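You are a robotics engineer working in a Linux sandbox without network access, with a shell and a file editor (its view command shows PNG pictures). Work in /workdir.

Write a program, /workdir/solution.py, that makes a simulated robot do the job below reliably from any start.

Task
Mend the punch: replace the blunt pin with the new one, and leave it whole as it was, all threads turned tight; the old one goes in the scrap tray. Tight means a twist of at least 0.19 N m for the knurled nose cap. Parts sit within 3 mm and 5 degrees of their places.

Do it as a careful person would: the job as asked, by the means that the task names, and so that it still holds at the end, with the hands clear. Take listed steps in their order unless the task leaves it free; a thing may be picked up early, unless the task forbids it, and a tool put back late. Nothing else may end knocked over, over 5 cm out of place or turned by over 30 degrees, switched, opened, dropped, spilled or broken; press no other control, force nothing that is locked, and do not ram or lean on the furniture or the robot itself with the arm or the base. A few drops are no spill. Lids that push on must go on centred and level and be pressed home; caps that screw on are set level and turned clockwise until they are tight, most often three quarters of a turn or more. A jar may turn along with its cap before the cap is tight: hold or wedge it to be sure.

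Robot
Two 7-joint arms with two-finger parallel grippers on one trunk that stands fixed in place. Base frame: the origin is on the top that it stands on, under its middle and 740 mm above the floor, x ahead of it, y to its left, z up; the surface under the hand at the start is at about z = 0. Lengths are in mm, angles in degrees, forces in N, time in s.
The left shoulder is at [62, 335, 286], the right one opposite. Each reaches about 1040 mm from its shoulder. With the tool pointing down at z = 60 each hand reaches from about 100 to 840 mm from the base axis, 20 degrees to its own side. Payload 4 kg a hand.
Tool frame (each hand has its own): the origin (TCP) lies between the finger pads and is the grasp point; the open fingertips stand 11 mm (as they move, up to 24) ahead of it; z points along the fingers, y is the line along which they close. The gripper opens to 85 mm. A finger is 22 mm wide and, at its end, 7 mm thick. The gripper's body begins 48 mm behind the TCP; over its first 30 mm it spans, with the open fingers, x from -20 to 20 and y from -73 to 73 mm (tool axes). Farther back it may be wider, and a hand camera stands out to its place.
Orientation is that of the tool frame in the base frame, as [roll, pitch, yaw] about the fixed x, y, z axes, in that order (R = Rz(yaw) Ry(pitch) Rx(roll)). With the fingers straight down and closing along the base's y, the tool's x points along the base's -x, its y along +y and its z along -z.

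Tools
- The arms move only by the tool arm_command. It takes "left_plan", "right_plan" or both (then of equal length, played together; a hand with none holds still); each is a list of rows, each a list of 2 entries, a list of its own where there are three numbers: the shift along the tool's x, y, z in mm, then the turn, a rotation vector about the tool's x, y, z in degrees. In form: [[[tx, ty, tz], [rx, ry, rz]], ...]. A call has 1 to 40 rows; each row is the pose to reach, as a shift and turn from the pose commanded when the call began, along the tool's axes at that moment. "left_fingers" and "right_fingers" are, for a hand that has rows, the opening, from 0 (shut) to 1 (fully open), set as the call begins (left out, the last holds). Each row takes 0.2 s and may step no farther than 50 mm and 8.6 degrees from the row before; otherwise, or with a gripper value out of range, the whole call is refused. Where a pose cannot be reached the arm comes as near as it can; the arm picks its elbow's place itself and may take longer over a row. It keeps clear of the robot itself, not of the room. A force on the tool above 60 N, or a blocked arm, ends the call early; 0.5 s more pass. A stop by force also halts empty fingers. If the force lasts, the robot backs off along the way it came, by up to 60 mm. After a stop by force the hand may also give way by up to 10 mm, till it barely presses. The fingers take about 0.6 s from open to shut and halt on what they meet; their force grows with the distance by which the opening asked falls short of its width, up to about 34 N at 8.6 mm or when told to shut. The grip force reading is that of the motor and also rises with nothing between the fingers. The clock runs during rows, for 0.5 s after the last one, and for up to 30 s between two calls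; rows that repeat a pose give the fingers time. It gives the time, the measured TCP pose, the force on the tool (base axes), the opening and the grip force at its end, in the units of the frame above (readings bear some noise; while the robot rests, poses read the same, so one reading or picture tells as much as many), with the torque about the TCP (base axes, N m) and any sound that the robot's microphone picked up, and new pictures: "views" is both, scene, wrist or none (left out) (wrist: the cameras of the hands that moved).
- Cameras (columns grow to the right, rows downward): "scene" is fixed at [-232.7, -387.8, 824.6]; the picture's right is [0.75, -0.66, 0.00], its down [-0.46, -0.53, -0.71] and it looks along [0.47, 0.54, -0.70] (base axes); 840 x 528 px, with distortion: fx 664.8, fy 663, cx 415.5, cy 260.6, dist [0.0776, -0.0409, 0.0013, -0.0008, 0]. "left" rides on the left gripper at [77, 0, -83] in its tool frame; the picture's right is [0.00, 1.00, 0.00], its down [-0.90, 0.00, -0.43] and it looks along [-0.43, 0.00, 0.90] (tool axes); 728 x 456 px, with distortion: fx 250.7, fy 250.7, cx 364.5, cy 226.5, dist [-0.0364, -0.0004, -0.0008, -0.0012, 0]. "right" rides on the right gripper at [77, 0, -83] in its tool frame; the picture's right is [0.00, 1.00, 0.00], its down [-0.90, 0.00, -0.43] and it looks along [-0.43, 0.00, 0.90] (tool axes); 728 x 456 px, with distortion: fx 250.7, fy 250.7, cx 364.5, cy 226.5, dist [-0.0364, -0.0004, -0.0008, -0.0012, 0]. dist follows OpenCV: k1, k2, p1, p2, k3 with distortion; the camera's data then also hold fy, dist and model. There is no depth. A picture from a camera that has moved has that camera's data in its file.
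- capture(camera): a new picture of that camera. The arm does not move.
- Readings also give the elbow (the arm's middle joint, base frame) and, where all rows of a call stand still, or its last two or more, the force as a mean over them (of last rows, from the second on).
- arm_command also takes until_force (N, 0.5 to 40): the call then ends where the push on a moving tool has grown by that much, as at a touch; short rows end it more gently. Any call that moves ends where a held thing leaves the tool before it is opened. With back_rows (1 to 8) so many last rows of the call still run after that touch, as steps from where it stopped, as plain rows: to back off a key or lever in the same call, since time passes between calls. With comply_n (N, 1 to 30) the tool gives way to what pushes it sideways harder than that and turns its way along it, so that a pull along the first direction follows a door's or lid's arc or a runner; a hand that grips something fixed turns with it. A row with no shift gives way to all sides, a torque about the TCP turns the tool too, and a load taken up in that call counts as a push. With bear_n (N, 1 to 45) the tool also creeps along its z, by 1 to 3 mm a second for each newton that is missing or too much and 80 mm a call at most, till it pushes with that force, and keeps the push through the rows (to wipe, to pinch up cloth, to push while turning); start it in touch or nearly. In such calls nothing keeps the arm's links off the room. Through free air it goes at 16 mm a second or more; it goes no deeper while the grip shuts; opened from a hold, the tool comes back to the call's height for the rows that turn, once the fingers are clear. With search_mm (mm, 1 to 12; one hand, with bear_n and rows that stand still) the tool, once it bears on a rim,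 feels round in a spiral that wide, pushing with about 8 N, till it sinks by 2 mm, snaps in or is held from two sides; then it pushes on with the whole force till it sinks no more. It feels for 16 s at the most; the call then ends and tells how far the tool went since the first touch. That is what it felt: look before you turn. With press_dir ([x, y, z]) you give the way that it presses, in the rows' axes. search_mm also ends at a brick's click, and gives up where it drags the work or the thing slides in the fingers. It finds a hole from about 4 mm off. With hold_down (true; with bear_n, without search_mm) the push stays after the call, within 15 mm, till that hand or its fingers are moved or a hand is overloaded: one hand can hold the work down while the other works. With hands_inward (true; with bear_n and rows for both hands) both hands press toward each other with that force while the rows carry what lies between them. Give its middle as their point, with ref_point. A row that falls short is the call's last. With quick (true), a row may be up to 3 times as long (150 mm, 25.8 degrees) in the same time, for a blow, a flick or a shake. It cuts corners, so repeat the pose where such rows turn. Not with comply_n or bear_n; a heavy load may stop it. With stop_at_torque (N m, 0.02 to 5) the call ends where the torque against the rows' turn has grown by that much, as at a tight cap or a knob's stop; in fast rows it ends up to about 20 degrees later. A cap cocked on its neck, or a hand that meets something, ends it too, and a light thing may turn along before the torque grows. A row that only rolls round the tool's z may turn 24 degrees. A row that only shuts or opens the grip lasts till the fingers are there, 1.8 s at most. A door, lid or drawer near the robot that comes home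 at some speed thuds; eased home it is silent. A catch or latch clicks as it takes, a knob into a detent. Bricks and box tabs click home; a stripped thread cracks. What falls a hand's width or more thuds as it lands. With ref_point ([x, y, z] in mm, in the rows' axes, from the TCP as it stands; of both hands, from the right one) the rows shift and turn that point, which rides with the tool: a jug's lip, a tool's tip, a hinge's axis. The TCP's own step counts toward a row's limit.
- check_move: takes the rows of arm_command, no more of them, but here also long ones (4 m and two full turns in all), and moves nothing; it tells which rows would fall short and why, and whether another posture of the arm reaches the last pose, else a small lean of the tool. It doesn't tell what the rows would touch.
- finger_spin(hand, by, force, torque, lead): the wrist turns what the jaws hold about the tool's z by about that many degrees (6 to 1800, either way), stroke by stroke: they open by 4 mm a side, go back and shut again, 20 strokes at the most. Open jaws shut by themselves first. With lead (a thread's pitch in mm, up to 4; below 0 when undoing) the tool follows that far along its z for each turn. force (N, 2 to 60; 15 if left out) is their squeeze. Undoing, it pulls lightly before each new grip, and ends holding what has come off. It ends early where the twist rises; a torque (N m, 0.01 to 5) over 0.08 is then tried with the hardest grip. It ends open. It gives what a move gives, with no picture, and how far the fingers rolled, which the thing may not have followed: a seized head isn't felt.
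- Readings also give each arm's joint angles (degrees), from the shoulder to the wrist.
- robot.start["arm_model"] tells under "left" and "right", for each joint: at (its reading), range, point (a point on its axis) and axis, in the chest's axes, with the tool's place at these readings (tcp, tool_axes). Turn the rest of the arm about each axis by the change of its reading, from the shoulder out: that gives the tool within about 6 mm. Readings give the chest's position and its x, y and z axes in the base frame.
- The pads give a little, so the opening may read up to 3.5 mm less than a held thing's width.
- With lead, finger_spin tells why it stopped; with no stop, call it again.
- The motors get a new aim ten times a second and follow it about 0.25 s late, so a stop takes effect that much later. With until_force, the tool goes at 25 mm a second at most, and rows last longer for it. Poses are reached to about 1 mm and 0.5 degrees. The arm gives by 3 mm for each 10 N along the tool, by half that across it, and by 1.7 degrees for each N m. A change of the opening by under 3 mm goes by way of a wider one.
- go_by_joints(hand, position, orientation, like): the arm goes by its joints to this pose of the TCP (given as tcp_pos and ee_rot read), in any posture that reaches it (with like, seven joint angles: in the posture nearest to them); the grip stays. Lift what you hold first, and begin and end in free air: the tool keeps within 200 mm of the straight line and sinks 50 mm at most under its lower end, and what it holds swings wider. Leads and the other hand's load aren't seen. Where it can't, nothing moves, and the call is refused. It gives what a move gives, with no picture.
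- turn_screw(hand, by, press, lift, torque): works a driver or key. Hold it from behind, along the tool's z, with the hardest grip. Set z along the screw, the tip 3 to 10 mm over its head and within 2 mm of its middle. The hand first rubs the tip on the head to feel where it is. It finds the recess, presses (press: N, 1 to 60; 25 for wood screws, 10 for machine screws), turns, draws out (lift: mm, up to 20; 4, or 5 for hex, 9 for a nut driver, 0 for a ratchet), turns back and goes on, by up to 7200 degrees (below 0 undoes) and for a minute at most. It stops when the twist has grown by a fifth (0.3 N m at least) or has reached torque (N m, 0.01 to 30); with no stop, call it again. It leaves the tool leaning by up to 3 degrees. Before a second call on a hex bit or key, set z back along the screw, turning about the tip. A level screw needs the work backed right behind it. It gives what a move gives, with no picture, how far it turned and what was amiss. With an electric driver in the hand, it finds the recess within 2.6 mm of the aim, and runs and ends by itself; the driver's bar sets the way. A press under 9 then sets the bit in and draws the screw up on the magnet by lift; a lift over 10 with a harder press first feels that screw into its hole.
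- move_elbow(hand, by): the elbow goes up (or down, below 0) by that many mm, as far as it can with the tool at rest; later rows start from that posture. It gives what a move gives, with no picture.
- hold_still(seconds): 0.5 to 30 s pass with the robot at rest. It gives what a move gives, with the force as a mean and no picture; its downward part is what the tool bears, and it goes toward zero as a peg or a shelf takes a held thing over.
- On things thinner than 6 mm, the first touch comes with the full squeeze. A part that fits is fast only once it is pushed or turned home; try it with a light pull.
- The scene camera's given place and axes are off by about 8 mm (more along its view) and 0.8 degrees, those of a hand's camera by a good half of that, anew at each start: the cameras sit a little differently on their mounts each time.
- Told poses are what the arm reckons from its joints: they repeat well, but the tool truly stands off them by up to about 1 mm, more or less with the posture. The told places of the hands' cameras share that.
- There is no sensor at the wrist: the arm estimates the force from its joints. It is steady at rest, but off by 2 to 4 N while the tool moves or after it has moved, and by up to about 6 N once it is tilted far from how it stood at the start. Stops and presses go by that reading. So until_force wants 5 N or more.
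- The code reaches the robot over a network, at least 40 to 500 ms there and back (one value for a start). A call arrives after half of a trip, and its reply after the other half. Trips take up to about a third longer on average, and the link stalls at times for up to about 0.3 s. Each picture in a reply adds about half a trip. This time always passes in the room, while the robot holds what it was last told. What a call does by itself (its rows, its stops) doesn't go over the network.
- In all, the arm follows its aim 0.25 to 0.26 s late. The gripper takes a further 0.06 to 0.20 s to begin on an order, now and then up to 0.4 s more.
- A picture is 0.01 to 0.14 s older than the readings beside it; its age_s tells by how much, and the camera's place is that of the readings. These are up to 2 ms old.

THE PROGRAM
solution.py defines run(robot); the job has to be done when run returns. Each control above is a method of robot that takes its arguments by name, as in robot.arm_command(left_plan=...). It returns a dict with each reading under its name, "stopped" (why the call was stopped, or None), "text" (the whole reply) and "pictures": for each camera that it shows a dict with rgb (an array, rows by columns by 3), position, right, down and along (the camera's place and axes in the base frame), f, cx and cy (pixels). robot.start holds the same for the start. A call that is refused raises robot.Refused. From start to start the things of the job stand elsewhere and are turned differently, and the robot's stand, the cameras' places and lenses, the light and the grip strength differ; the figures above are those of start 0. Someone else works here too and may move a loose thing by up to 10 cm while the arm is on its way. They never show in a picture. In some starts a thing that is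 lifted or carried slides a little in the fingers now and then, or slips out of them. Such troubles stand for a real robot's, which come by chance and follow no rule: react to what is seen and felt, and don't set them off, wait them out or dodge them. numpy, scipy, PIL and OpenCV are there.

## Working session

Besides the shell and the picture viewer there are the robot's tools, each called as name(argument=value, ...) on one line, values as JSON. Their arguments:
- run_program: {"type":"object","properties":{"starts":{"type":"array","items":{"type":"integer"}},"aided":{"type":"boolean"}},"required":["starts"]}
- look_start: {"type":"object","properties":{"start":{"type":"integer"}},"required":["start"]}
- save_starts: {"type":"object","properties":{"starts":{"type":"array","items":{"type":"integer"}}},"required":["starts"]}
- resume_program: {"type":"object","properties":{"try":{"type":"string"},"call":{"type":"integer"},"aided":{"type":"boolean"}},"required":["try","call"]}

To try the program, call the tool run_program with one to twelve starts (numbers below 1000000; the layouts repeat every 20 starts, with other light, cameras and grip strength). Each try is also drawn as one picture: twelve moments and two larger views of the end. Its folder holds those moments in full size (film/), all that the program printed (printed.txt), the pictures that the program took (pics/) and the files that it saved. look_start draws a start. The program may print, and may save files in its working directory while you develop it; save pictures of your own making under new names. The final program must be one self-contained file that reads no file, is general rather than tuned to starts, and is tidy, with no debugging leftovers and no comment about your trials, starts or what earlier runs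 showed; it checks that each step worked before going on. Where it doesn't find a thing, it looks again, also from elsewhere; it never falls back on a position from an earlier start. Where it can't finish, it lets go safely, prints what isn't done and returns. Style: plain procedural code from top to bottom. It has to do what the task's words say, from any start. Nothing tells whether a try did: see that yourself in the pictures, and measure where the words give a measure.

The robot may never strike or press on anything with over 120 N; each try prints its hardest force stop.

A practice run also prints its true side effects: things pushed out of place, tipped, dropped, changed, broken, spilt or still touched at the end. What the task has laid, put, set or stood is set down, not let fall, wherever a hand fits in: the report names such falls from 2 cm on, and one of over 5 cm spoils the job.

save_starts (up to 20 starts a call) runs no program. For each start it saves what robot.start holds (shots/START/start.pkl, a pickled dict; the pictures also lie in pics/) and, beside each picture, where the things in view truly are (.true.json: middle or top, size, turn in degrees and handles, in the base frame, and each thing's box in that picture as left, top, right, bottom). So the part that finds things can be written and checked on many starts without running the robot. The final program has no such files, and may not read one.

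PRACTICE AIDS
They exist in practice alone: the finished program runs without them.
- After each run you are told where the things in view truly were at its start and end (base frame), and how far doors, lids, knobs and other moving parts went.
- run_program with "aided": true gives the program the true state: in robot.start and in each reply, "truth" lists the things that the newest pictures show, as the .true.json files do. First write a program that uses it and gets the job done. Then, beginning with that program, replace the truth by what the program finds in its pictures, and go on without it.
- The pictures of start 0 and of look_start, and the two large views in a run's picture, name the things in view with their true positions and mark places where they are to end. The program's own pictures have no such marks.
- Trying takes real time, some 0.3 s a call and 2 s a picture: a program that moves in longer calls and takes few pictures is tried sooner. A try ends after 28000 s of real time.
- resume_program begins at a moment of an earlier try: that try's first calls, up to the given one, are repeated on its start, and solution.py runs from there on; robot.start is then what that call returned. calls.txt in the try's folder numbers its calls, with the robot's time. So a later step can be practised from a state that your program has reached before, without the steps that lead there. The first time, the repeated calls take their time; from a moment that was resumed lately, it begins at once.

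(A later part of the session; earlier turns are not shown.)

```bash
cd /workdir && cat src/50_look.py src/dev.py
```

```text
# ---------------------------------------------------------------- looking

def take_picture():
    hand = state["hand"]
    reply = state["robot"].capture(camera=hand)
    note_picture(hand, reply)  # dev
    return dict(new_view(hand, reply["pictures"][hand], finger_gap()), idx=len(DEV["meta"]) - 1)  # dev
    return new_view(hand, reply["pictures"][hand], finger_gap())


def look():
    return read_view(take_picture())


def pictures_round(point, offsets):
    """Pictures of a point from up to three sides, with the TCP at some offsets toward the camera's side."""
    hand, pictures = state["hand"], []
    outward = bearing(point - SHOULDER[hand])
    for side in (100.0, 0.0, -100.0):
        for offset in offsets:
            options = [(0.3 * height + 0.4 * abs(swing), hand, at(point, height) + offset * heading(outward + side + swing), outward + side + swing, 0.0, 0.0 * UP)
                       for height in (178.0, 215.0, 270.0, 340.0) for swing in (0.0, -20.0, 20.0)]
            if approach(ranked(options, finger_gap())):
                pictures.append(take_picture())
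    return pictures


def views_round(point, offset=20.0):
    """Views of a point from several sides; from the other hand if the working one is empty and doesn't get them."""
    views = [read_view(picture) for picture in pictures_round(point, (offset,))]
    other = next(hand for hand in HANDS if hand != state["hand"])
    if len(views) < 2 and not state["held"] and apart(point, SHOULDER[other]) < 680.0:
        use_hand(other)
        views = [read_view(picture) for picture in pictures_round(point, (offset,))]
    return views


def calibrate():
    """Find how the working hand's camera sits on its mount, and where this arm meets the punch's axis."""
    hand, pictures = state["hand"], []
    state["mount"][hand] = np.zeros(6)
    for offsets in ((-55.0, 5.0), (-80.0, -25.0)):
        pictures += pictures_round(state["punch"][0], offsets)
        fit = fit_mount(pictures, state["punch"][0])
        note('calibrate', hand, len(pictures), fit, truth_of('cap'))  # dev
        if fit:
            state["mount"][hand], state["punch by"][hand] = fit[0], fit[1:]
            state["pictures"] += pictures
            return
    raise Stuck("the screws of the punch's plate don't show")


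def sweep(places):
    """Pictures from high over the working hand's side of the table, at (x, y to that side, lean)."""
    pictures = []
    for x, y, lean in places:
        glide(np.array([x, SIDE[state["hand"]] * y, 350.0]), 0.0, lean)
        pictures.append(take_picture())
    return pictures


def survey():
    """Look over the table with both hands, and find the punch and the tray."""
    for hand in HANDS:
        state["hand"] = hand
        set_fingers(85.0)
        glide(at(aim()[0], max(aim()[0][2], 350.0)))
    for hand in HANDS if measured("left")[0][1] + measured("right")[0][1] > 0 else HANDS[::-1]:
        state["hand"] = hand
        go_home()
    for places in (((480, 260, 0), (480, 20, 25), (420, 20, 0), (240, 20, 0), (280, 260, 0)), ((560, 260, 25), (560, 60, 0), (330, 60, 15), (330, 330, -10))):
        for hand in HANDS:
            state["hand"] = hand
            pictures = sweep(places)
            state["hue"].setdefault(hand, table_hue(pictures))
            state["pictures"] += pictures
            glide(np.array([450.0, SIDE[hand] * 300.0, 350.0]), 0.0, 0.0)
        views = [read_view(picture) for picture in state["pictures"]]
        punch, state["tray"] = find_punch(views), find_tray(views, MAP_CENTRE, MAP_HALF)
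        if punch is not None and state["tray"]:
            state["punch"] = punch, state["tray"][1]
            return views
    raise Stuck("the punch or the scrap tray isn't in sight")


def seated(name, rise=0.0):
    """The pose of a part that is set on the punch."""
    return at(state["punch"][0], PARTS[name]["seat"] + rise), UP


def on_punch(name):
    return name in state["poses"] and apart(state["poses"][name][0], state["punch"][0]) < 28.0 and state["poses"][name][0][2] > 80.0


def stack_top():
    """The height of the punch with what is on it."""
    return max([76.0] + [state["poses"][name][0][2] + PARTS[name]["length"] / 2.0 for name in state["poses"] if on_punch(name)])


def in_tray(name):
    """Whether both ends of a part are inside the scrap tray and low down."""
    ends = along_part(name, *state["poses"][name])
    return within(ends, state["tray"], 66.0, 51.0).all() and ends[:, 2].max() < 27.0


def find_on_punch(name, views):
    """Note how high a part shows on the punch's axis, taking it as seated where in doubt; False if it doesn't show."""
    shifts = np.array(list(itertools.product((-1.2, 0.0, 1.2), (-1.2, 0.0, 1.2), np.arange(-3.0, 30.0, 0.5))))
    scores = match(name, views, seated(name)[0] + shifts, UP) - 0.1 * (shifts[:, 2] > 5.0)
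    rise, shown = shifts[scores.argmax(), 2], scores.max() > (0.33 if "pin" in name else 0.5)
    note('on punch', name, scores.max(), rise, truth_of(name))  # dev
    if shown:
        state["poses"][name] = seated(name, rise if rise > 5.0 else 0.0)
    return shown


def find_askew(name, views):
    """Note the pose of a part that is caught askew on top of the punch; False if it doesn't show there."""
    chance = np.random.default_rng(0)
    axes = unit(UP + chance.normal(0.0, [0.25, 0.25, 0.0], (3000, 3)))
    middles = at(state["punch"][0], stack_top()) + chance.uniform(-0.1, 0.6, (3000, 1)) * PARTS[name]["length"] * axes
    score, middle, axis = evolve(name, views, middles, axes, (3.0, 2.0, 2.0, 1.0, 1.0, 0.5, 0.5, 0.25, 0.0))
    shown = score > (0.45 if "pin" in name else 0.6) and middle[2] > 80.0
    note('askew', name, score, middle, axis, truth_of(name))  # dev
    if shown:
        state["poses"][name] = middle, axis
    return shown


def loose_parts():
    return [name for name in state["poses"] if not on_punch(name) and not in_tray(name)]


def missing(name, view):
    """Whether a picture shows that a loose part has gone from its place."""
    middle, axis = state["poses"][name]
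    shown = sample(view["free"], outline(name, view, middle[None], axis[None])[0]).mean() > 0.9
    if not shown or apart(middle, view["position"]) > 260.0 or not in_sight(middle, view["position"], name):
        return False
    score = match(name, [view], grid(middle, 5.0, 0.8, middle[2]).reshape(-1, 3), axis).max()
    note('  still', name, score, truth_of(name))  # dev
    return score < 0.35


def all_in_place(view):
    """Check the loose parts against a picture and search for those that have gone; False if any had."""
    gone = [(name, state["poses"].pop(name)[0]) for name in loose_parts() if missing(name, view)]
    for name, near in gone:
        search(name, near)
    return not gone


def search(name, near):
    """Find a part that isn't where it was: round a point first, then farther and farther off."""
    state["poses"].pop(name, None)
    if not state["held"]:
        set_fingers(85.0)
    punch, tried = state["punch"][0], []
    spots = [punch] + [punch + reach * heading(angle) for reach in (230.0, 460.0) for angle in (90.0, -90.0, 0.0, 45.0, -45.0, 135.0, -135.0)]
    for spot in [at(near, 0.0)] + [spot for spot in spots if spot[0] > -30.0 and apart(spot, near) > 60.0]:
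        views = views_round(spot)
        if dev_search(name, views, spot): return  # dev
        seat_free = not any(on_punch(other) and PARTS[other]["seat"] == PARTS[name]["seat"] for other in PARTS)
        if len(views) > 1 and apart(spot, punch) < 90.0 and (seat_free and find_on_punch(name, views) or find_askew(name, views)):
            return
        for fit in sightings(name, views, spot, 300.0)[:2] if views else []:
            note('sighting', name, fit, truth_of(name))  # dev
            if fit[0] < 0.5 or any(apart(fit[1], other[1]) < 20.0 for other in tried):
                continue
            if apart(fit[1], spot) > 70.0:
                closer = views_round(fit[1])
                fit = (sightings(name, closer, fit[1], 60.0) + [(0.0, *fit[1:])])[0] if len(closer) > 1 else fit
                note('  closer', name, fit, truth_of(name))  # dev
            tried.append(fit)
            if fit[0] > 0.72:
                state["poses"][name] = fit[1:]
                return
    best = max(tried, key=lambda fit: fit[0], default=[0.0])
    if best[0] < 0.55:
        raise Stuck("the %s isn't in sight" % name)
    state["poses"][name] = best[1:]


def check_tray():
    """Look at the tray from where the hand is; False if it has been moved."""
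    middle, turn = state["tray"]
    seen = find_tray([look()], middle, 45.0)
    return bool(seen) and apart(seen[0], middle) < 16.0 and abs(wrap(2.0 * (seen[1] - turn))) < 30.0


def locate_tray():
    """Find the tray anew from above."""
    for spot in (state["tray"][0], (state["tray"][0] + state["punch"][0]) / 2.0):
        seen = find_tray(views_round(spot, -40.0), state["tray"][0], 210.0)
        if seen:
            state["tray"] = seen
            return
    raise Stuck("the scrap tray isn't in sight")




# ---------------------------------------------------------------- dev only
import pickle, time
TRUE = {"cap": "knurled nose cap", "bush": "bronze guide bush", "spring": "green die spring", "old pin": "blunt pin", "new pin": "new pin", "tray": "scrap tray"}
DEV = {"truth": {}, "meta": [], "on": True, "t0": time.process_time()}

def short(x):
    if isinstance(x, np.ndarray): return '[' + ' '.join(short(v) for v in x) + ']'
    if isinstance(x, (float, np.floating)): return ('%.2f' if abs(x) < 3 else '%.1f') % x
    if isinstance(x, (list, tuple)): return '(' + ' '.join(short(v) for v in x) + ')'
    return str(x)

def note(*a):
    line = ' '.join(short(x) for x in a)
    if DEV["on"]:
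        with open('log.txt', 'a') as f: print('%.0f/%.0f' % (state["reply"]["clock"], time.process_time() - DEV["t0"]), line, file=f)
    elif DEV.get("echo"): print(line)

def truth_of(name):
    t = DEV["truth"].get(TRUE[name])
    return 'TRUE %s tilt %s yaw %s' % (t["centre"], t.get("tilt"), t.get("yaw")) if t else ''

def note_move(hand, poses, options):
    r = state["reply"]; p, a = measured(hand)
    extra = [l for l in r['text'].split('\n') if not l.startswith(('left_', 'right_', 'chest', 'clock', 'left joints', 'right joints'))]
    note('  mv', hand[0], poses[-1][0], np.round(yaw_and_lean(a)).astype(int), 'e', p - poses[-1][0], 'F', np.array(r[hand + '_contact_force']), 'Tz', r[hand + '_wrist_torque'][2], 'g', r[hand + '_finger_gap'],
         'j', np.round(r[hand + '_joint angles']).astype(int), {k: v for k, v in options.items() if k != 'press_dir'} or '', extra or '')

def note_picture(hand, reply):
    DEV["truth"] = {t["name"]: t for t in reply.get("truth", []) if "centre" in t}
    v = new_view(hand, reply["pictures"][hand], finger_gap()); v.pop("rgb")
    v.update(truth=DEV["truth"], clock=state["reply"]["clock"], st={k: pickle.loads(pickle.dumps(state.get(k))) for k in ("held", "poses", "hue", "mount", "punch", "tray")})
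    DEV["meta"].append(v)
    pickle.dump(DEV["meta"], open('meta.pkl', 'wb'))
    note('  pic', len(DEV["meta"]) - 1, *( [state["held"][0], 'believed', held_pose()[0], truth_of(state["held"][0])] if state["held"] else []))

import random, json, os
DEV.update(json.load(open('/workdir/tmp/dev.json')) if os.path.exists('/workdir/tmp/dev.json') else {})
DEV.update(rng=random.Random(), carry=None, drops={}, seen={})

def dev_steps(steps):
    if DEV.get("skip tighten"): steps = steps[:-1]
    return steps

def dev_drop(poses, options):
    """Let the held part fall at a random distance along its carry."""
    if not state["held"]:
        DEV["carry"] = None
        return
    name = state["held"][0]
    if DEV["carry"] is None:
        chance = DEV.get("drop", 0) if DEV["drops"].get(name, 0) < DEV.get("drops each", 2) else 0
        DEV["carry"] = DEV["rng"].uniform(25, 330) if DEV["rng"].random() < chance else 1e9
    if 'bear_n' in options: return
    hand = state["hand"]; at_ = state["aim"][hand][0]
    for i, (p, _) in enumerate(poses):
        DEV["carry"] -= np.linalg.norm(p - at_); at_ = p
        if DEV["carry"] < 0:
            DEV["drops"][name] = DEV["drops"].get(name, 0) + 1
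            if i > 1:
                state["reply"] = state["robot"].arm_command(**{hand + "_plan": as_rows(poses[:i - 1])}, **options)
                state["aim"][hand] = measured(hand) if state["reply"]["stopped"] else poses[i - 2]
                if state["reply"]["stopped"]: DEV["carry"] = 1e9; return
            rest = poses[max(i - 1, 0):][:4]
            state["reply"] = state["robot"].arm_command(**{hand + "_plan": as_rows(rest), hand + "_fingers": (state["width"] + 5) / 85})
            state["aim"][hand] = measured(hand)
            note('INJECTED drop', name, held_pose()[0])
            raise Dropped()

def dev_offset(name):
    r = DEV.get("offset", 0)
    o = r * heading(aim()[1]) * DEV["rng"].choice((-1, 1)) * DEV["rng"].uniform(0.6, 1.0)
    if r: note('OFFSET', name, o)
    return o


def dev_search(name, views, spot):
    """Record a search."""
    idx = [v["idx"] for v in views]
    t = next((DEV["meta"][i]["truth"][TRUE[name]] for i in idx[::-1] if TRUE[name] in DEV["meta"][i]["truth"]), None)
    note('SEARCH', name, spot, idx, t and (t["centre"], t["tilt"], t["yaw"]))
    DEV.setdefault("searches", []).append(dict(name=name, spot=spot, idx=idx, truth=t, poses=dict(state["poses"]), punch=state["punch"], tray=state["tray"], held=state["held"], mid=True))
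    pickle.dump(DEV["searches"], open('searches.pkl', 'wb'))
    np.savez_compressed('room.npz', room=state["room"], bare=state["bare"]) if len(DEV["searches"]) <= 2 else None
    return False




def dev_perch(position):
    """Let the part fall just over the stack, a little off its axis."""
    name = state["held"][0]
    if DEV["rng"].random() < DEV.get("perch", 0) and not DEV["seen"].get(name):
        DEV["seen"][name] = 1
        o = heading(DEV["rng"].uniform(0, 360)) * DEV["rng"].uniform(2, {"new pin": 5, "cap": 12}.get(name, 7))
        glide(at(position + o, aim()[0][2] - slack() - 10))
        state["reply"] = state["robot"].arm_command(**{state["hand"] + "_plan": as_rows([state["aim"][state["hand"]]] * 3), state["hand"] + "_fingers": (state["width"] + 14) / 85})
        note('INJECTED perch', name, o)
        raise Dropped()
```

```bash
cd /workdir && sed -n 1,260p src/60_job.py
```

```text
# ---------------------------------------------------------------- taking parts

def grasp_position(name, offset, width, axes):
    """Where the TCP must be for the pads to close on a place along a part as it rests, clear of the ground."""
    middle, axis = state["poses"][name]
    point = middle + offset * axis
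    headroom = (point[2] - floor_height(point) - 1.5 - 11.0 * abs(axes[2, 0])) / -axes[2, 2]
    return point - (fingertip(width) - min(PARTS[name]["bite"], headroom)) * axes[:, 2]


def on_collar(name, position, axes):
    """Whether the pads would meet a pin's collar."""
    middle, axis = state["poses"][name]
    local = (middle - 17.0 * axis + np.linspace(-9.0, 9.0, 3)[:, None] * np.cross(axis, axes[:, 1]) - position) @ axes
    return "pin" in name and ((np.abs(local[:, 0]) < 12.5) & (local[:, 2] < fingertip(12.0) + 2.0)).any()


def upright_lean(name, axis):
    """The lean that stands a part upright whose axis is given in the tool frame; the spring and the bush have no top."""
    if abs(axis[1]) > 0.7:
        return 110.0
    lean = math.degrees(math.atan2(axis[0], -axis[2]))
    return wrap(2.0 * (lean - 20.0)) / 2.0 + 20.0 if name in ("spring", "bush") else lean


def level_lean(name, axis):
    """The lean that lays a part level whose axis is given in the tool frame."""
    return wrap(2.0 * (upright_lean(name, axis) + 70.0)) / 2.0 + 20.0


def lean_price(lean):
    """The price of having to set a part down at a lean."""
    return 0.7 * abs(lean) if -47.0 <= lean <= 68.0 else 200.0


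def way_in(position, axes, direction, gap, top=0.0):
    """The shift along a direction that takes the hand from a pose to above all loose parts, and above a given top."""
    return direction * max(0.0, max(SAFE_HEIGHT, top + 16.0) - position[2] - hang(axes, gap)) / direction[2]


def grasp_options(name, width):
    """Ways to take a part with the pads flat on its sides, or on its ends if the width is its length.

    A grasp is dear if the part must be laid down again before it can be stood upright, or if it is like one that failed.
    """
    part, axis, loose = PARTS[name], state["poses"][name][1], not on_punch(name)
    leans = LEANS if loose else (-40.0, -25.0) if name == "old pin" else (0.0,)
    offsets = part["grips"][:1] if not loose else (0.0,) if width != part["width"] else part["grips"]
    target, options = state["tray" if name == "old pin" else "punch"][0], []
    for yaw, lean, offset in itertools.product(bearing(axis) + YAWS, leans, offsets):
        axes = tool_axes(yaw, lean)
        position, upright, level = grasp_position(name, offset, width, axes), upright_lean(name, axes.T @ axis), level_lean(name, axes.T @ axis)
        skew = abs(axes[:, 1] @ axis) if width == part["width"] else np.linalg.norm(np.cross(axes[:, 1], axis))
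        if skew > 0.12 or on_collar(name, position, axes):
            continue
        cost = lean_price(level * 0.7) + abs(offset) if name == "old pin" else min(lean_price(upright), 150.0 + lean_price(level)) + 8.0 * offsets.index(offset)
        cost += 0.3 * abs(lean) + sum(40.0 * ((axes.T @ failed).trace() > 2.7) for failed in state["failed"])
        if loose and not in_sight(state["poses"][name][0], position + axes @ CAMERA, name):
            cost += 40.0
        way = way_in(position, axes, -axes[:, 2], width + 16.0, 0.0 if loose else stack_top())
        for hand in HANDS if loose else [state["main"]]:
            onward = min(300.0, strain(hand, at(target, 120.0), tool_axes(bearing(target - SHOULDER[hand]), 0.0)))
            options.append((cost + onward + turning_cost(hand, yaw), hand, position, yaw, lean, way))
    return options


def reach_part(name):
    """Go to the way in of the best grasp and set the fingers; narrow openings and the part's ends come last. The grasp and its width."""
    part = PARTS[name]
    ways = [(part["width"], 16.0), (part["width"], 8.0)]
    if "pin" not in name and abs(state["poses"][name][1][2]) < 0.3:
        ways += [(part["length"], 16.0), (part["length"], 8.0)]
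    for width, spare in ways:
        chosen = approach(ranked(grasp_options(name, width), width + spare, name))
        if chosen:
            set_fingers(width + spare)
            return *chosen, width
    raise Blocked("the %s can't be reached" % name)


def follow(name, position, yaw):
    """Look at a loose part again and carry a grasp along with its exact pose; None if it or another has been moved."""
    view, (middle, axis) = look(), state["poses"][name]
    if in_sight(middle, view["position"], name) and not confirm_part(name, view, 12.0):
        search(name, middle)
        return None
    if not all_in_place(view):
        return None
    spin = wrap(bearing(state["poses"][name][1]) - bearing(axis))
    return state["poses"][name][0] + Rotation.from_euler("z", spin, degrees=True).apply(position - middle), yaw + spin


def grip(name, width):
    """Shut the fingers on a part and note how it sits in them; False if they met something else."""
    position, axes = measured(state["hand"])
    set_fingers(0.0)
    if abs(finger_gap() - width) > 3.5:
        return False
    middle, axis = state["poses"].pop(name)
    axis = unit(axes.T @ axis * ([1.0, 0.0, 1.0] if width == PARTS[name]["width"] else [0.0, 1.0, 0.0]))
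    if (tool_axes(0.0, upright_lean(name, axis)) @ axis)[2] < -0.5:
        axis = -axis
    state["held"], state["width"], state["failed"] = (name, axes.T @ (middle - position) * [1.0, 0.0, 1.0], axis), width, []
    return True


def held_pose():
    """The held part's pose in the base frame."""
    position, axes = measured(state["hand"])
    return position + axes @ state["held"][1], axes @ state["held"][2]


def draw_off():
    """Draw the held part straight up off the punch, from as deep as its seat."""
    name = state["held"][0]
    if not move(aim()[0] + (stack_top() + 16.0 + slack() - along_part(name, *seated(name))[0, 2]) * UP, step=4.0, until_force=25):
        raise Stuck("the %s doesn't come off the punch" % name)


def back_off():
    """Draw the hand back along its own axis to above the loose parts."""
    position, axes = state["aim"][state["hand"]]
    way = way_in(position, axes, -axes[:, 2], finger_gap())
    move(position - max(45.0, np.linalg.norm(way)) * axes[:, 2], step=20.0)


def pick(name):
    """Take a part from the punch or the table; False if it wasn't as expected, in which case it has been found anew."""
    loose = not on_punch(name)
    position, yaw, lean, width = reach_part(name)
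    opening = finger_gap()
    if loose:
        grasp = follow(name, position, yaw)
        if not grasp:
            return False
        position, yaw = grasp
    axes = tool_axes(yaw, lean)
    glide(position + axes[:, 2] * ((aim()[0] - position) @ axes[:, 2]), yaw, lean)
    if feel_to(position) and grip(name, width):
        if loose:
            move(aim()[0] + 8.0 * UP, step=4.0)
            back_off()
        else:
            draw_off()
        return True
    state["failed"].append(axes)
    set_fingers(opening)
    back_off()
    search(name, state["poses"][name][0])
    return False


# ---------------------------------------------------------------- putting parts down

def let_go():
    """Open the fingers, note where the part was left, and draw back."""
    name = state["held"][0]
    state["poses"][name], state["held"] = held_pose(), None
    set_fingers(state["width"] + 16.0)
    back_off()


def setting(point, yaw, lean):
    """The TCP's pose and way in with which the held part comes down on the ground with its middle over a point."""
    axes = tool_axes(yaw, lean)
    position = at(point - axes @ state["held"][1], floor_height(point) - hang(axes, state["width"]))
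    return position, yaw, lean, way_in(position, axes, UP, state["width"])


def set_down(position, leeway):
    """Lower the held part to a position until it is borne, and let go; False if it met something more than a leeway higher up."""
    feel_to(position + 12.0 * UP)
    move(position - 8.0 * UP, step=2.0, until_force=6)
    if aim()[0][2] > position[2] + leeway:
        return False
    let_go()
    return True


def parking_spots():
    """The best bare spots of the table with their prices: near the punch and in easy reach, but well away from all other things."""
    hand, punch, others = state["hand"], state["punch"][0], [state["poses"][name][0] for name in loose_parts()]
    spots = grid(punch, 300.0, 25.0, 0.0).reshape(-1, 3)
    bare = ndimage.minimum_filter(ndimage.uniform_filter(state["bare"], 3), 13)[map_cells(spots)[:2]] > 0.5
    rooms = np.minimum(solid_clearance(spots + 5.0 * UP), room_clearance(spots + 5.0 * UP))
    priced = []
    for spot, room in zip(spots[bare & (rooms > 45.0)], rooms[bare & (rooms > 45.0)]):
        crowding = sum(max(0.0, 120.0 - apart(spot, other)) for other in others) + max(0.0, 170.0 - apart(spot, state["tray"][0]))
        reach = min(100.0, strain(hand, at(spot, 35.0), tool_axes(bearing(spot - SHOULDER[hand]), 0.0)))
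        priced.append((0.15 * apart(spot, punch) + 0.5 * (crowding + reach + max(0.0, 80.0 - room) + max(0.0, 190.0 - spot[0])), spot))
    return sorted(priced, key=lambda entry: entry[0])[:80]


def regrasp_price(name, spot, top):
    """The price of the leaning grasp that can stand a part upright which lies at a spot with its top toward a bearing."""
    options = [(0.0, state["main"], at(spot, 32.0), yaw, lean, -90.0 * tool_axes(yaw, lean)[:, 2]) for yaw, lean in ((top, -25.0), (top + 180.0, 45.0))]
    return min((option[0] for option in ranked(options, PARTS[name]["opening"])), default=300.0)


def parking_options():
    """Ways to put the held part on the table: upright if the hand can lean so, or else lying so that a leaning grasp can follow."""
    hand, (name, _, axis) = state["hand"], state["held"]
    upright = lean_price(upright_lean(name, axis)) < 100.0
    lean = upright_lean(name, axis) if upright else level_lean(name, axis)
    for (price, spot), yaw in itertools.product(parking_spots(), YAWS[::3]):
        position, way = setting(spot, yaw, lean)[::3]
        if strain(hand, position, tool_axes(yaw, lean)) < math.inf:
            onward = 0.0 if upright else regrasp_price(name, spot, bearing(tool_axes(yaw, lean) @ axis))
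            yield price + onward + turning_cost(hand, yaw), hand, position, yaw, lean, way


def set_aside():
    """Put the held part on a bare spot of the table, and see that it stays there."""
    name = state["held"][0]
    for _ in range(4):
        chosen = approach(ranked(parking_options(), state["width"] + 16.0))
        if not chosen:
            break
        if not all_in_place(look()):
            continue
        if set_down(chosen[0], slack() + 22.0):
            state["poses"][name] = settled(name, *state["poses"][name])
            if not confirm_part(name, look(), 8.0):
                search(name, state["poses"][name][0])
            return
        state["bare"][map_cells(grid(held_pose()[0], 8.0, 4.0, 0.0).reshape(-1, 3))[:2]] = 0.0
    raise Stuck("there is no room to set the %s down" % name)


def scrap():
    """Lay the held pin in the tray, as flat as the tray's rim lets the hand come; set it aside for a new grasp if that fails."""
    hand, (name, _, axis) = state["hand"], state["held"]
    level = level_lean(name, axis)
    for _ in range(3):
        middle, turn = state["tray"]
        options = [(20.0 * abs(math.sin(math.radians(swing))) + 0.5 * abs(level + tilt) + 0.1 * abs(tilt), hand, *setting(middle, turn + swing, level + tilt))
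                   for swing in YAWS for tilt in (-28.0, -15.0, 0.0, 15.0, 28.0)]
        chosen = approach(ranked(options, PARTS[name]["opening"], load=True))
        if not chosen:
            break
        if check_tray() and set_down(chosen[0], 14.0):
            score, *pose = best_near(name, [look()], state["poses"][name][0])[1]
            state["poses"][name] = pose
            note('in tray', score, pose, truth_of(name))  # dev
            if score < 0.7 or not in_tray(name):
                search(name, middle)
            return
        locate_tray()
    set_aside()


def fit():
    """Set the held part on the punch, feeling for its seat; set it aside if it is held the wrong way for that."""
    hand, (name, middle, axis) = state["hand"], state["held"]
    lean, seat = upright_lean(name, axis), seated(name)[0]
    way = (stack_top() + 10.0 + slack() + PARTS[name]["length"] / 2.0 - seat[2]) * UP
    options = [(turning_cost(hand, yaw), hand, seat + 6.0 * UP - tool_axes(yaw, lean) @ middle, yaw, lean, way) for yaw in YAWS]
    stack = {other: state["poses"].pop(other) for other in list(state["poses"]) if on_punch(other)}
    best = ranked(options, PARTS[name]["opening"]) if lean_price(lean) < 100.0 else []
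    state["poses"].update(stack)
```

```bash
cd /workdir && sed -n 261,490p src/60_job.py
```

```text
    chosen = approach(best)
    if not chosen:
        return set_aside()
    look()  # dev
    position = chosen[0] - 6.0 * UP
    position = position + dev_offset(name)  # dev
    dev_perch(position)  # dev
    glide(at(position, aim()[0][2]))
    move(position - 6.0 * UP, step=3.0, until_force=7)
    if aim()[0][2] > position[2] + 2.5:
        down = state["aim"][hand][1].T @ -UP
        play([state["aim"][hand]] * 3, bear_n=6, search_mm=5, press_dir=down.tolist())
    note('fit', name, aim()[0] - position)  # dev
    if aim()[0][2] > position[2] + 14.0:
        if name == "cap" and aim()[0][2] > position[2] + 40.0:
            state["held"] = name, middle, -axis
        draw_off()
        return set_aside()
    let_go()
    if not find_on_punch(name, [look()]):
        search(name, seat)


# ---------------------------------------------------------------- the cap's thread

def cap_height():
    """The TCP's height for turning the cap where it now is on its thread."""
    return grasp_position("cap", PARTS["cap"]["grips"][0], PARTS["cap"]["width"], tool_axes(0.0, 0.0))[2]


def cap_rise():
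    """How far the cap stands over the place where its thread begins."""
    return state["poses"]["cap"][0][2] - PARTS["cap"]["seat"]


def reach_cap(side):
    """Bring the main hand's open fingers round the cap, rolled to one end of a stroke."""
    hand = state["main"]
    use_hand(hand)
    outward, position = bearing(state["punch"][0] - SHOULDER[hand]), at(state["punch"][0], cap_height())
    options = [(abs(shift), hand, position, outward + shift + side * STROKE / 2.0, 0.0, (180.0 - position[2]) * UP) for shift in (0.0, 30.0, -30.0)]
    if not approach(ranked(options, PARTS["cap"]["opening"], "cap")):
        raise Stuck("the cap can't be reached")
    set_fingers(PARTS["cap"]["opening"])
    glide(at(position, 165.0))
    if not feel_to(position):
        raise Stuck("something is in the way of the cap")


def turn_cap(angle, pace, shift, **options):
    """Grip the cap, turn it and then pull or press a little; False if the turn was stopped."""
    yaw = aim()[1]
    free = roll(angle, pace, aim()[0][2] + shift, 0.0, **options)
    if abs(finger_gap() - PARTS["cap"]["width"]) > 3.5:
        raise Stuck("the fingers don't meet the cap")
    state["poses"]["cap"] = seated("cap", np.clip(cap_rise() + THREAD_PITCH * wrap(aim()[1] - yaw) / 360.0, -THREAD_LENGTH, 0.0))
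    return free


def roll_back(yaw):
    """Let go of the cap and roll back to the beginning of a stroke."""
    roll(wrap(yaw - aim()[1]) + 0.01, height=cap_height(), gap=PARTS["cap"]["opening"])
    if apart(measured(state["hand"])[0], state["punch"][0]) > 1.2:
        glide(at(state["punch"][0], cap_height()), yaw, 0.0)


def unscrew_cap():
    """Turn the cap off stroke by stroke, until a light pull lifts it, and draw it off."""
    reach_cap(-1.0)
    yaw = aim()[1]
    for stroke in range(22):
        before = measured(state["hand"])[0][2]
        turn_cap(STROKE, 12.0 if stroke == 0 else 22.0, 5.0 if stroke >= 7 else 0.0)
        if measured(state["hand"])[0][2] - before > 3.4:
            state["poses"]["cap"] = seated("cap", cap_rise() + 4.0)
            if grip("cap", PARTS["cap"]["width"]):
                draw_off()
                return True
        roll_back(yaw)
    raise Stuck("the cap doesn't come loose")


def twist():
    """The torque with which the cap resists being turned clockwise, as read."""
    return state["reply"][state["hand"] + "_wrist_torque"][2]


def tighten():
    """Turn the cap on in small steps; True if it bore a twist that shows it tight."""
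    set_fingers(0.0)
    rest = twist()
    for _ in range(14):
        roll(-1.5)
        if twist() - rest > TIGHT_TWIST + 0.1:
            break
    loaded = twist()
    set_fingers(PARTS["cap"]["opening"])
    note('tight', rest, loaded, twist())  # dev
    return loaded - twist() > TIGHT_TWIST


def screw_cap_on():
    """Run the cap down, slowly toward the end of its thread, tighten it, and see that it is down."""
    reach_cap(1.0)
    yaw = aim()[1]
    for stroke in range(20):
        to_go = cap_rise() + THREAD_LENGTH
        free = turn_cap(-STROKE, 22.0 if to_go > 1.0 else 6.0, -1.0, stop_at_torque=0.3)
        note('turned', stroke, free, to_go, twist())  # dev
        roll_back(yaw)
        if (not free or to_go < 0.1) and tighten():
            back_off()
            scores = match("cap", [look()], np.array([seated("cap", -THREAD_LENGTH - 1.0)[0], seated("cap")[0]]), UP)
            note('down', scores, truth_of('cap'))  # dev
            if stroke < 6 and scores[0] < scores[1]:
                raise Stuck("the cap has jammed high on its thread")
            return
    raise Stuck("the cap doesn't come tight")


# ---------------------------------------------------------------- the job

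def choose_hand():
    """The hand that reaches both the punch and the tray most easily."""
    punch, (tray, turn) = state["punch"][0], state["tray"]

    def price(hand):
        laying = min(strain(hand, at(tray, 45.0), tool_axes(turn + end, 22.0)) for end in (0.0, 180.0))
        return strain(hand, at(punch, 105.0), tool_axes(bearing(punch - SHOULDER[hand]), 0.0)) + laying + 0.1 * apart(punch, SHOULDER[hand])

    return min(HANDS, key=price)


def prepare():
    """Find everything, choose the hand that does the work, and stow the other."""
    views = survey()
    state["main"] = choose_hand()
    state["hand"] = next(hand for hand in HANDS if hand != state["main"])
    stow()
    state["hand"] = state["main"]
    state["poses"] = {name: seated(name) for name in ("old pin", "cap")}
    map_room(views, 0.0)
    use_hand(state["main"])
    views = [read_view(picture) for picture in state["pictures"]]
    own = [view for view in views if view["hand"] == state["main"]]
    state["tray"] = find_tray(own, state["tray"][0], 60.0) or state["tray"]
    state["poses"] = {name: seated(name, -THREAD_LENGTH * (name == "cap")) for name in ("old pin", "spring", "bush", "cap")}
    map_room(views, 130.0)
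    dev_search("new pin", own, state["punch"][0])  # dev
    fits = sightings("new pin", own, state["punch"][0], 420.0)
    note('first sight', fits[:2], truth_of("new pin"))  # dev
    if fits and fits[0][0] > 0.8:
        state["poses"]["new pin"] = fits[0][1:]
    else:
        search("new pin", fits[0][1] if fits else state["punch"][0])
    map_room(views, 0.0)


def off_punch(name):
    return not on_punch(name)


def on_seat(name):
    return np.linalg.norm(state["poses"][name][0] - seated(name)[0]) < 5.0


def transfer(name, put, done, may_clear=True):
    """Take a part and put it down until it is seen to be where it belongs; find it after a drop, and clear away a part that blocks it."""
    near = state["punch"][0]
    for _ in range(10):
        if name not in state["poses"]:
            search(name, near)
        if done(name):
            return
        try:
            if unscrew_cap() if name == "cap" and on_punch(name) and cap_rise() < -4.0 else pick(name):
                put()
        except Dropped:
            near, state["held"] = held_pose()[0], None
            note('DROPPED', name, near)  # dev
        except Blocked:
            place = state["poses"][name][0]
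            distance, neighbour = min(((apart(state["poses"][other][0], place), other) for other in loose_parts() if other != name), default=(math.inf, None))
            if distance > 90.0 or not may_clear:
                raise
            note('CLEAR', neighbour, distance)  # dev
            transfer(neighbour, set_aside, lambda other: apart(state["poses"][other][0], place) > distance + 20.0, False)
    raise Stuck("the %s doesn't get where it belongs" % name)


def give_up():
    """Set down what is held and raise the hand."""
    try:
        if state["held"]:
            set_aside()
    except (Stuck, Dropped, state["robot"].Refused):
        pass
    if state["held"]:
        state["held"] = None
        feel_to(at(aim()[0], 25.0))
    set_fingers(60.0)
    move(at(aim()[0], max(aim()[0][2], 300.0)))


def run(robot):
    state.clear()
    state.update(robot=robot, reply=robot.start, hand="left", held=None, failed=[], pictures=[], poses={}, hue={}, mount={})
    state.update({"aim": {hand: measured(hand) for hand in HANDS}, "punch by": {}})
    steps = [("find the punch, the tray and the new pin", prepare)]
    steps += [("take the %s off" % name, functools.partial(transfer, name, set_aside, off_punch)) for name in ("cap", "bush", "spring")]
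    steps += [("scrap the old pin", functools.partial(transfer, "old pin", scrap, in_tray))]
    steps += [("fit the %s" % name, functools.partial(transfer, name, fit, on_seat)) for name in ("new pin", "spring", "bush", "cap")]
    steps += [("tighten the cap", screw_cap_on)]
    steps = dev_steps(steps)  # dev
    for number, (label, step) in enumerate(steps):
        note('=====', label)  # dev
        try:
            step()
        except (Stuck, robot.Refused) as trouble:
            note('STUCK', trouble)  # dev
            if DEV.get("go on"): give_up(); continue  # dev
            print("Stopped: %s. Not done: %s." % (trouble, "; ".join(label for label, _ in steps[number:])))
            return give_up()
    glide(at(aim()[0], 260.0))
    print("The punch is mended and the old pin is in the scrap tray.")
```

```bash
cd /workdir && cat tmp/ev.sh; bash tmp/ev.sh 028_start83 170 | tail -120
```

```text
#!/bin/bash
# short event view of a run's log
grep -v '  mv\|  pic\|  still\|  elbow\|approach\|route\|turned\| tray (\|true pose' /workdir/runs/$1/log.txt | sed 's/ yaw -\?[0-9.]*$//; s/^\([0-9]*\)\/[0-9]*/\1/' | cut -c1-${2:-150}
0 ===== find the punch, the tray and the new pin
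81 calibrate left 6 ([1.76 -3.3 -6.6 -0.31 -0.08 0.09] [253.5 -70.0 0.00] 89.9) TRUE [253.0, -70.0, 94.0] tilt 0
81 SEARCH new pin [253.5 -70.0 0.00] (0 1 2 3 4 10 11 12 13 14 15) ((265.0 -2.00 40.0) 0 70.0)
81 first sight ((0.86 [265.8 -2.15 40.0] [0.00 0.00 1.00]) (0.51 [-3.4 -314.8 8.7] [-0.42 -0.90 -0.10])) TRUE [265.0, -2.0, 40.0] tilt 0
81 ===== take the cap off
207 confirm cap 1.16 [378.9 -46.9 29.0] [0.00 0.00 1.00] shift [1.00 -1.30 0.00] TRUE [379.0, -45.0, 29.0] tilt 0
207 ===== take the bush off
241 confirm bush 1.28 [377.9 -170.0 8.0] [0.00 0.00 1.00] shift [0.30 -0.30 0.00] TRUE [378.0, -170.0, 8.0] tilt 0
241 ===== take the spring off
276 confirm spring 1.23 [402.9 54.4 11.0] [0.00 0.00 1.00] shift [-0.30 -1.00 0.00] TRUE [403.0, 55.0, 11.0] tilt 0
276 ===== scrap the old pin
314 in tray 0.87 ([280.1 -310.8 14.4] [0.05 0.99 0.14]) TRUE [280.0, -308.0, 13.0] tilt 95
314 ===== fit the new pin
320 confirm new pin 0.66 [266.4 -2.75 40.0] [0.00 0.00 1.00] shift [0.60 -0.60 0.00] TRUE [265.0, -2.0, 40.0] tilt 0
332 DROPPED new pin [266.4 -4.3 133.0]
349 SEARCH new pin [266.4 -4.3 0.00] (25 26 27) ((266.0 -2.00 40.0) 0 76.0)
349 on punch new pin -0.02 3.5 TRUE [266.0, -2.0, 40.0] tilt 0
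349 askew new pin 0.24 [254.6 -65.3 80.9] [0.12 0.61 0.79] TRUE [266.0, -2.0, 40.0] tilt 0
349 sighting new pin (0.99 [267.1 -1.43 40.0] [0.00 0.00 1.00]) TRUE [266.0, -2.0, 40.0] tilt 0
358 confirm new pin 0.64 [267.1 -2.33 40.0] [0.00 0.00 1.00] shift [0.00 -0.90 0.00] TRUE [266.0, -2.0, 40.0] tilt 0
375 INJECTED perch new pin [0.88 -2.92 0.00]
375 DROPPED new pin [254.8 -73.0 122.3]
393 SEARCH new pin [254.8 -73.0 0.00] (30 31 32) ((241.0 66.0 9.0) 95 96.0)
393 on punch new pin -0.01 4.5 TRUE [241.0, 66.0, 9.0] tilt 95
393 askew new pin 0.13 [256.0 -75.2 81.0] [0.24 -0.31 0.92] TRUE [241.0, 66.0, 9.0] tilt 95
393 sighting new pin (0.88 [241.8 66.2 8.7] [0.99 0.11 -0.10]) TRUE [241.0, 66.0, 9.0] tilt 95
423   closer new pin (0.78 [240.9 66.3 8.7] [0.99 0.09 -0.10]) TRUE [241.0, 66.0, 9.0] tilt 95
428 confirm new pin 0.84 [240.9 66.3 8.7] [0.99 0.10 -0.10] shift [0.00 0.00 0.00] TRUE [241.0, 66.0, 9.0] tilt 95
442 DROPPED new pin [263.6 68.6 101.5]
472 SEARCH new pin [263.6 68.6 0.00] (37 38 39) ((258.0 67.0 9.0) 95 95.0)
472 sighting new pin (0.81 [258.0 66.6 8.7] [0.99 0.09 -0.10]) TRUE [258.0, 67.0, 9.0] tilt 95
478 confirm new pin 0.90 [257.1 66.9 8.7] [0.99 0.09 -0.10] shift [-0.90 0.30 0.00] TRUE [258.0, 67.0, 9.0] tilt 95
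510 confirm new pin 0.90 [228.6 57.4 8.7] [0.72 0.69 -0.10] shift [-0.30 1.70 0.00] TRUE [229.0, 58.0, 9.0] tilt 95
514 confirm new pin 0.92 [228.3 57.4 8.7] [0.70 0.70 -0.10] shift [-0.30 0.00 0.00] TRUE [229.0, 58.0, 9.0] tilt 95
544 confirm new pin 0.90 [230.1 54.4 8.7] [0.69 0.72 -0.10] shift [1.00 0.00 0.00] TRUE [231.0, 56.0, 9.0] tilt 95
548 confirm new pin 0.93 [230.1 55.0 8.7] [0.70 0.70 -0.10] shift [0.00 0.60 0.00] TRUE [231.0, 56.0, 9.0] tilt 95
559 DROPPED new pin [229.4 55.0 101.5]
578 SEARCH new pin [229.4 55.0 0.00] (47 48 49) ((268.0 96.0 9.0) 95 134.0)
578 sighting new pin (0.86 [267.5 95.1 8.7] [0.76 0.64 -0.10]) TRUE [268.0, 96.0, 9.0] tilt 95
585 confirm new pin 0.98 [266.9 95.1 8.7] [0.76 0.64 -0.10] shift [-0.60 0.00 0.00] TRUE [268.0, 96.0, 9.0] tilt 95
615 confirm new pin 0.86 [229.3 56.2 8.7] [0.71 0.70 -0.10] shift [0.60 0.30 0.00] TRUE [230.0, 57.0, 9.0] tilt 95
619 confirm new pin 0.87 [229.3 56.5 8.7] [0.71 0.70 -0.10] shift [0.00 0.30 0.00] TRUE [230.0, 57.0, 9.0] tilt 95
650 confirm new pin 0.89 [229.4 55.2 8.7] [0.71 0.70 -0.10] shift [1.30 0.70 0.00] TRUE [230.0, 56.0, 9.0] tilt 95
653 confirm new pin 0.92 [229.4 54.9 8.7] [0.71 0.70 -0.10] shift [0.00 -0.30 0.00] TRUE [230.0, 56.0, 9.0] tilt 95
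684 confirm new pin 0.93 [229.8 55.9 8.7] [0.70 0.70 -0.10] shift [1.40 0.70 0.00] TRUE [230.0, 57.0, 9.0] tilt 95
688 confirm new pin 0.89 [229.8 55.6 8.7] [0.70 0.70 -0.10] shift [0.00 -0.30 0.00] TRUE [230.0, 57.0, 9.0] tilt 95
719 confirm new pin 0.91 [230.3 56.6 8.7] [0.70 0.70 -0.10] shift [1.60 1.30 0.00] TRUE [230.0, 57.0, 9.0] tilt 95
719 STUCK the new pin doesn't get where it belongs
723 ===== fit the spring
728 confirm spring 1.22 [402.6 55.0 11.0] [0.00 0.00 1.00] shift [-0.30 0.60 0.00] TRUE [403.0, 55.0, 11.0] tilt 0
742 DROPPED spring [253.2 -71.1 109.6]
759 SEARCH spring [253.2 -71.1 0.00] (63 64 65) ((346.0 -19.0 10.0) 90 20.0)
759 on punch spring -0.22 -2.50 TRUE [346.0, -19.0, 10.0] tilt 90
759 askew spring 0.30 [249.4 -69.4 58.8] [0.47 -0.02 0.88] TRUE [346.0, -19.0, 10.0] tilt 90
759 sighting spring (0.83 [346.5 -19.1 10.5] [-0.31 0.95 0.00]) TRUE [346.0, -19.0, 10.0] tilt 90
785   closer spring (0.72 [346.6 -18.7 10.5] [0.32 -0.95 0.00]) TRUE [346.0, -19.0, 10.0] tilt 90
827 calibrate right 6 ([-2.57 2.61 6.4 -0.33 0.20 -0.29] [252.7 -69.5 0.00] 90.0) TRUE [379.0, -45.0, 29.0] tilt 0
833 confirm spring 1.00 [346.0 -19.3 10.5] [0.33 -0.94 0.00] shift [-0.60 -0.60 0.00] TRUE [346.0, -19.0, 10.0] tilt 90
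857 INJECTED perch spring [2.49 -2.22 0.00]
857 DROPPED spring [255.3 -71.9 92.6]
888 SEARCH spring [255.3 -71.9 0.00] (77 78 79) ((256.0 -72.0 86.0) 0 15.0)
888 on punch spring 0.79 -3.0 TRUE [256.0, -72.0, 86.0] tilt 0
888 ===== fit the bush
916 confirm bush 1.26 [377.6 -170.3 8.0] [0.00 0.00 1.00] shift [-0.30 -0.30 0.00] TRUE [378.0, -170.0, 8.0] tilt 0
936 fit bush [0.00 0.00 -6.0]
938 on punch bush 0.95 -2.00 TRUE [254.0, -70.0, 105.0] tilt 0
938 ===== fit the cap
944 confirm cap 0.99 [378.6 -46.0 29.0] [0.00 0.00 1.00] shift [-0.30 0.90 0.00] TRUE [379.0, -45.0, 29.0] tilt 0
962 INJECTED perch cap [-5.8 -5.5 0.00]
962 DROPPED cap [247.8 -75.4 153.5]
980 SEARCH cap [247.8 -75.4 0.00] (85 86 87) ((-40.0 -60.0 18.0) 89 -107.0)
980 on punch cap -0.23 -3.0 TRUE [-40.0, -60.0, 18.0] tilt 89
980 askew cap 0.06 [254.1 -80.9 54.5] [-0.44 0.90 0.00] TRUE [-40.0, -60.0, 18.0] tilt 89
980 sighting cap (0.40 [247.7 -33.3 41.0] [0.00 -0.12 0.99]) TRUE [-40.0, -60.0, 18.0] tilt 89
980 sighting cap (0.26 [265.9 -9.0 32.5] [0.02 -1.00 -0.07]) TRUE [-40.0, -60.0, 18.0] tilt 89
1007 SEARCH cap [253.5 160.0 0.00] (88 89 90) ((-40.0 -60.0 18.0) 89 -107.0)
1007 sighting cap (0.18 [199.1 -79.6 18.5] [0.87 -0.49 0.00]) TRUE [-40.0, -60.0, 18.0] tilt 89
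1007 sighting cap (0.01 [249.9 -23.4 41.0] [0.00 0.00 1.00]) TRUE [-40.0, -60.0, 18.0] tilt 89
1026 SEARCH cap [253.5 -300.0 0.00] (91 92 93) ((-40.0 -60.0 18.0) 89 -107.0)
1026 sighting cap (0.59 [253.9 -121.3 30.5] [1.00 0.01 0.00]) TRUE [-40.0, -60.0, 18.0] tilt 89
1057   closer cap (0.50 [221.2 -101.6 30.5] [-0.02 1.00 0.00]) TRUE [-40.0, -60.0, 18.0] tilt 89
1057 sighting cap (0.59 [253.8 -121.4 30.5] [1.00 0.00 0.00]) TRUE [-40.0, -60.0, 18.0] tilt 89
1074   closer cap (0.42 [249.9 -122.6 40.7] [-0.95 0.00 0.32]) TRUE [-40.0, -60.0, 18.0] tilt 89
1098 SEARCH cap [483.5 -70.0 0.00] (100 101 102) ((-40.0 -60.0 18.0) 89 -107.0)
1098 sighting cap (0.36 [237.0 -133.5 18.5] [0.11 0.99 0.00]) TRUE [-40.0, -60.0, 18.0] tilt 89
1098 sighting cap (0.25 [236.3 -6.3 18.5] [0.15 -0.99 0.00]) TRUE [-40.0, -60.0, 18.0] tilt 89
1134 SEARCH cap [416.1 92.7 0.00] (103 104 105) ((-40.0 -60.0 18.0) 89 -107.0)
1134 sighting cap (0.13 [425.5 -140.7 18.5] [0.98 -0.19 0.00]) TRUE [-40.0, -60.0, 18.0] tilt 89
1134 sighting cap (0.01 [407.4 -143.2 29.0] [0.00 0.00 1.00]) TRUE [-40.0, -60.0, 18.0] tilt 89
1176 SEARCH cap [416.1 -232.6 0.00] (106 107 108) ((-40.0 -60.0 18.0) 89 -107.0)
1176 sighting cap (0.52 [291.2 -102.9 30.5] [0.01 -1.00 0.00]) TRUE [-40.0, -60.0, 18.0] tilt 89
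1206   closer cap (0.05 [275.5 -91.1 65.0] [0.00 0.00 1.00]) TRUE [-40.0, -60.0, 18.0] tilt 89
1206 sighting cap (0.30 [295.1 -116.1 54.8] [0.08 -0.08 0.99]) TRUE [-40.0, -60.0, 18.0] tilt 89
1234 SEARCH cap [90.9 92.7 0.00] (112 113 114) ((-40.0 -60.0 18.0) 89 -107.0)
1234 sighting cap (0.74 [242.1 -14.0 34.6] [0.93 -0.19 -0.31]) TRUE [-40.0, -60.0, 18.0] tilt 89
1253   closer cap (0.32 [266.2 -39.3 54.5] [1.00 -0.00 0.00]) TRUE [-40.0, -60.0, 18.0] tilt 89
1253 sighting cap (0.08 [281.3 -19.6 41.0] [0.00 0.00 1.00]) TRUE [-40.0, -60.0, 18.0] tilt 89
1296 SEARCH cap [90.9 -232.6 0.00] (119) ((-40.0 -60.0 18.0) 89 -107.0)
1312 SEARCH cap [253.5 390.0 0.00] (120 121 122) ((-40.0 -60.0 18.0) 89 -107.0)
1344 SEARCH cap [253.5 -530.0 0.00] (123 124 125) ((-40.0 -60.0 18.0) 89 -107.0)
1344 sighting cap (0.64 [202.3 -758.0 18.5] [1.00 -0.00 0.00]) TRUE [-40.0, -60.0, 18.0] tilt 89
1363   closer cap (0.12 [180.1 -835.9 18.5] [-1.00 0.02 0.00]) TRUE [-40.0, -60.0, 18.0] tilt 89
1363 sighting cap (0.59 [202.8 -757.7 18.5] [1.00 -0.01 0.00]) TRUE [-40.0, -60.0, 18.0] tilt 89
1393   closer cap (0.07 [271.7 -781.3 18.5] [-0.03 1.00 0.00]) TRUE [-40.0, -60.0, 18.0] tilt 89
1393 SEARCH cap [713.5 -70.0 0.00] () None
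1431 SEARCH cap [578.8 255.3 0.00] (132 133 134) ((-40.0 -60.0 18.0) 89 -107.0)
1465 SEARCH cap [578.8 -395.2 0.00] (135 136 137) ((-40.0 -60.0 18.0) 89 -107.0)
1465 sighting cap (0.60 [276.7 -132.1 24.4] [0.85 0.38 -0.36]) TRUE [-40.0, -60.0, 18.0] tilt 89
1495   closer cap (0.37 [255.2 -105.8 30.5] [1.00 -0.01 0.00]) TRUE [-40.0, -60.0, 18.0] tilt 89
1495 sighting cap (0.11 [305.7 -269.6 43.4] [-0.59 -0.01 0.81]) TRUE [-40.0, -60.0, 18.0] tilt 89
1495 STUCK the cap isn't in sight
```

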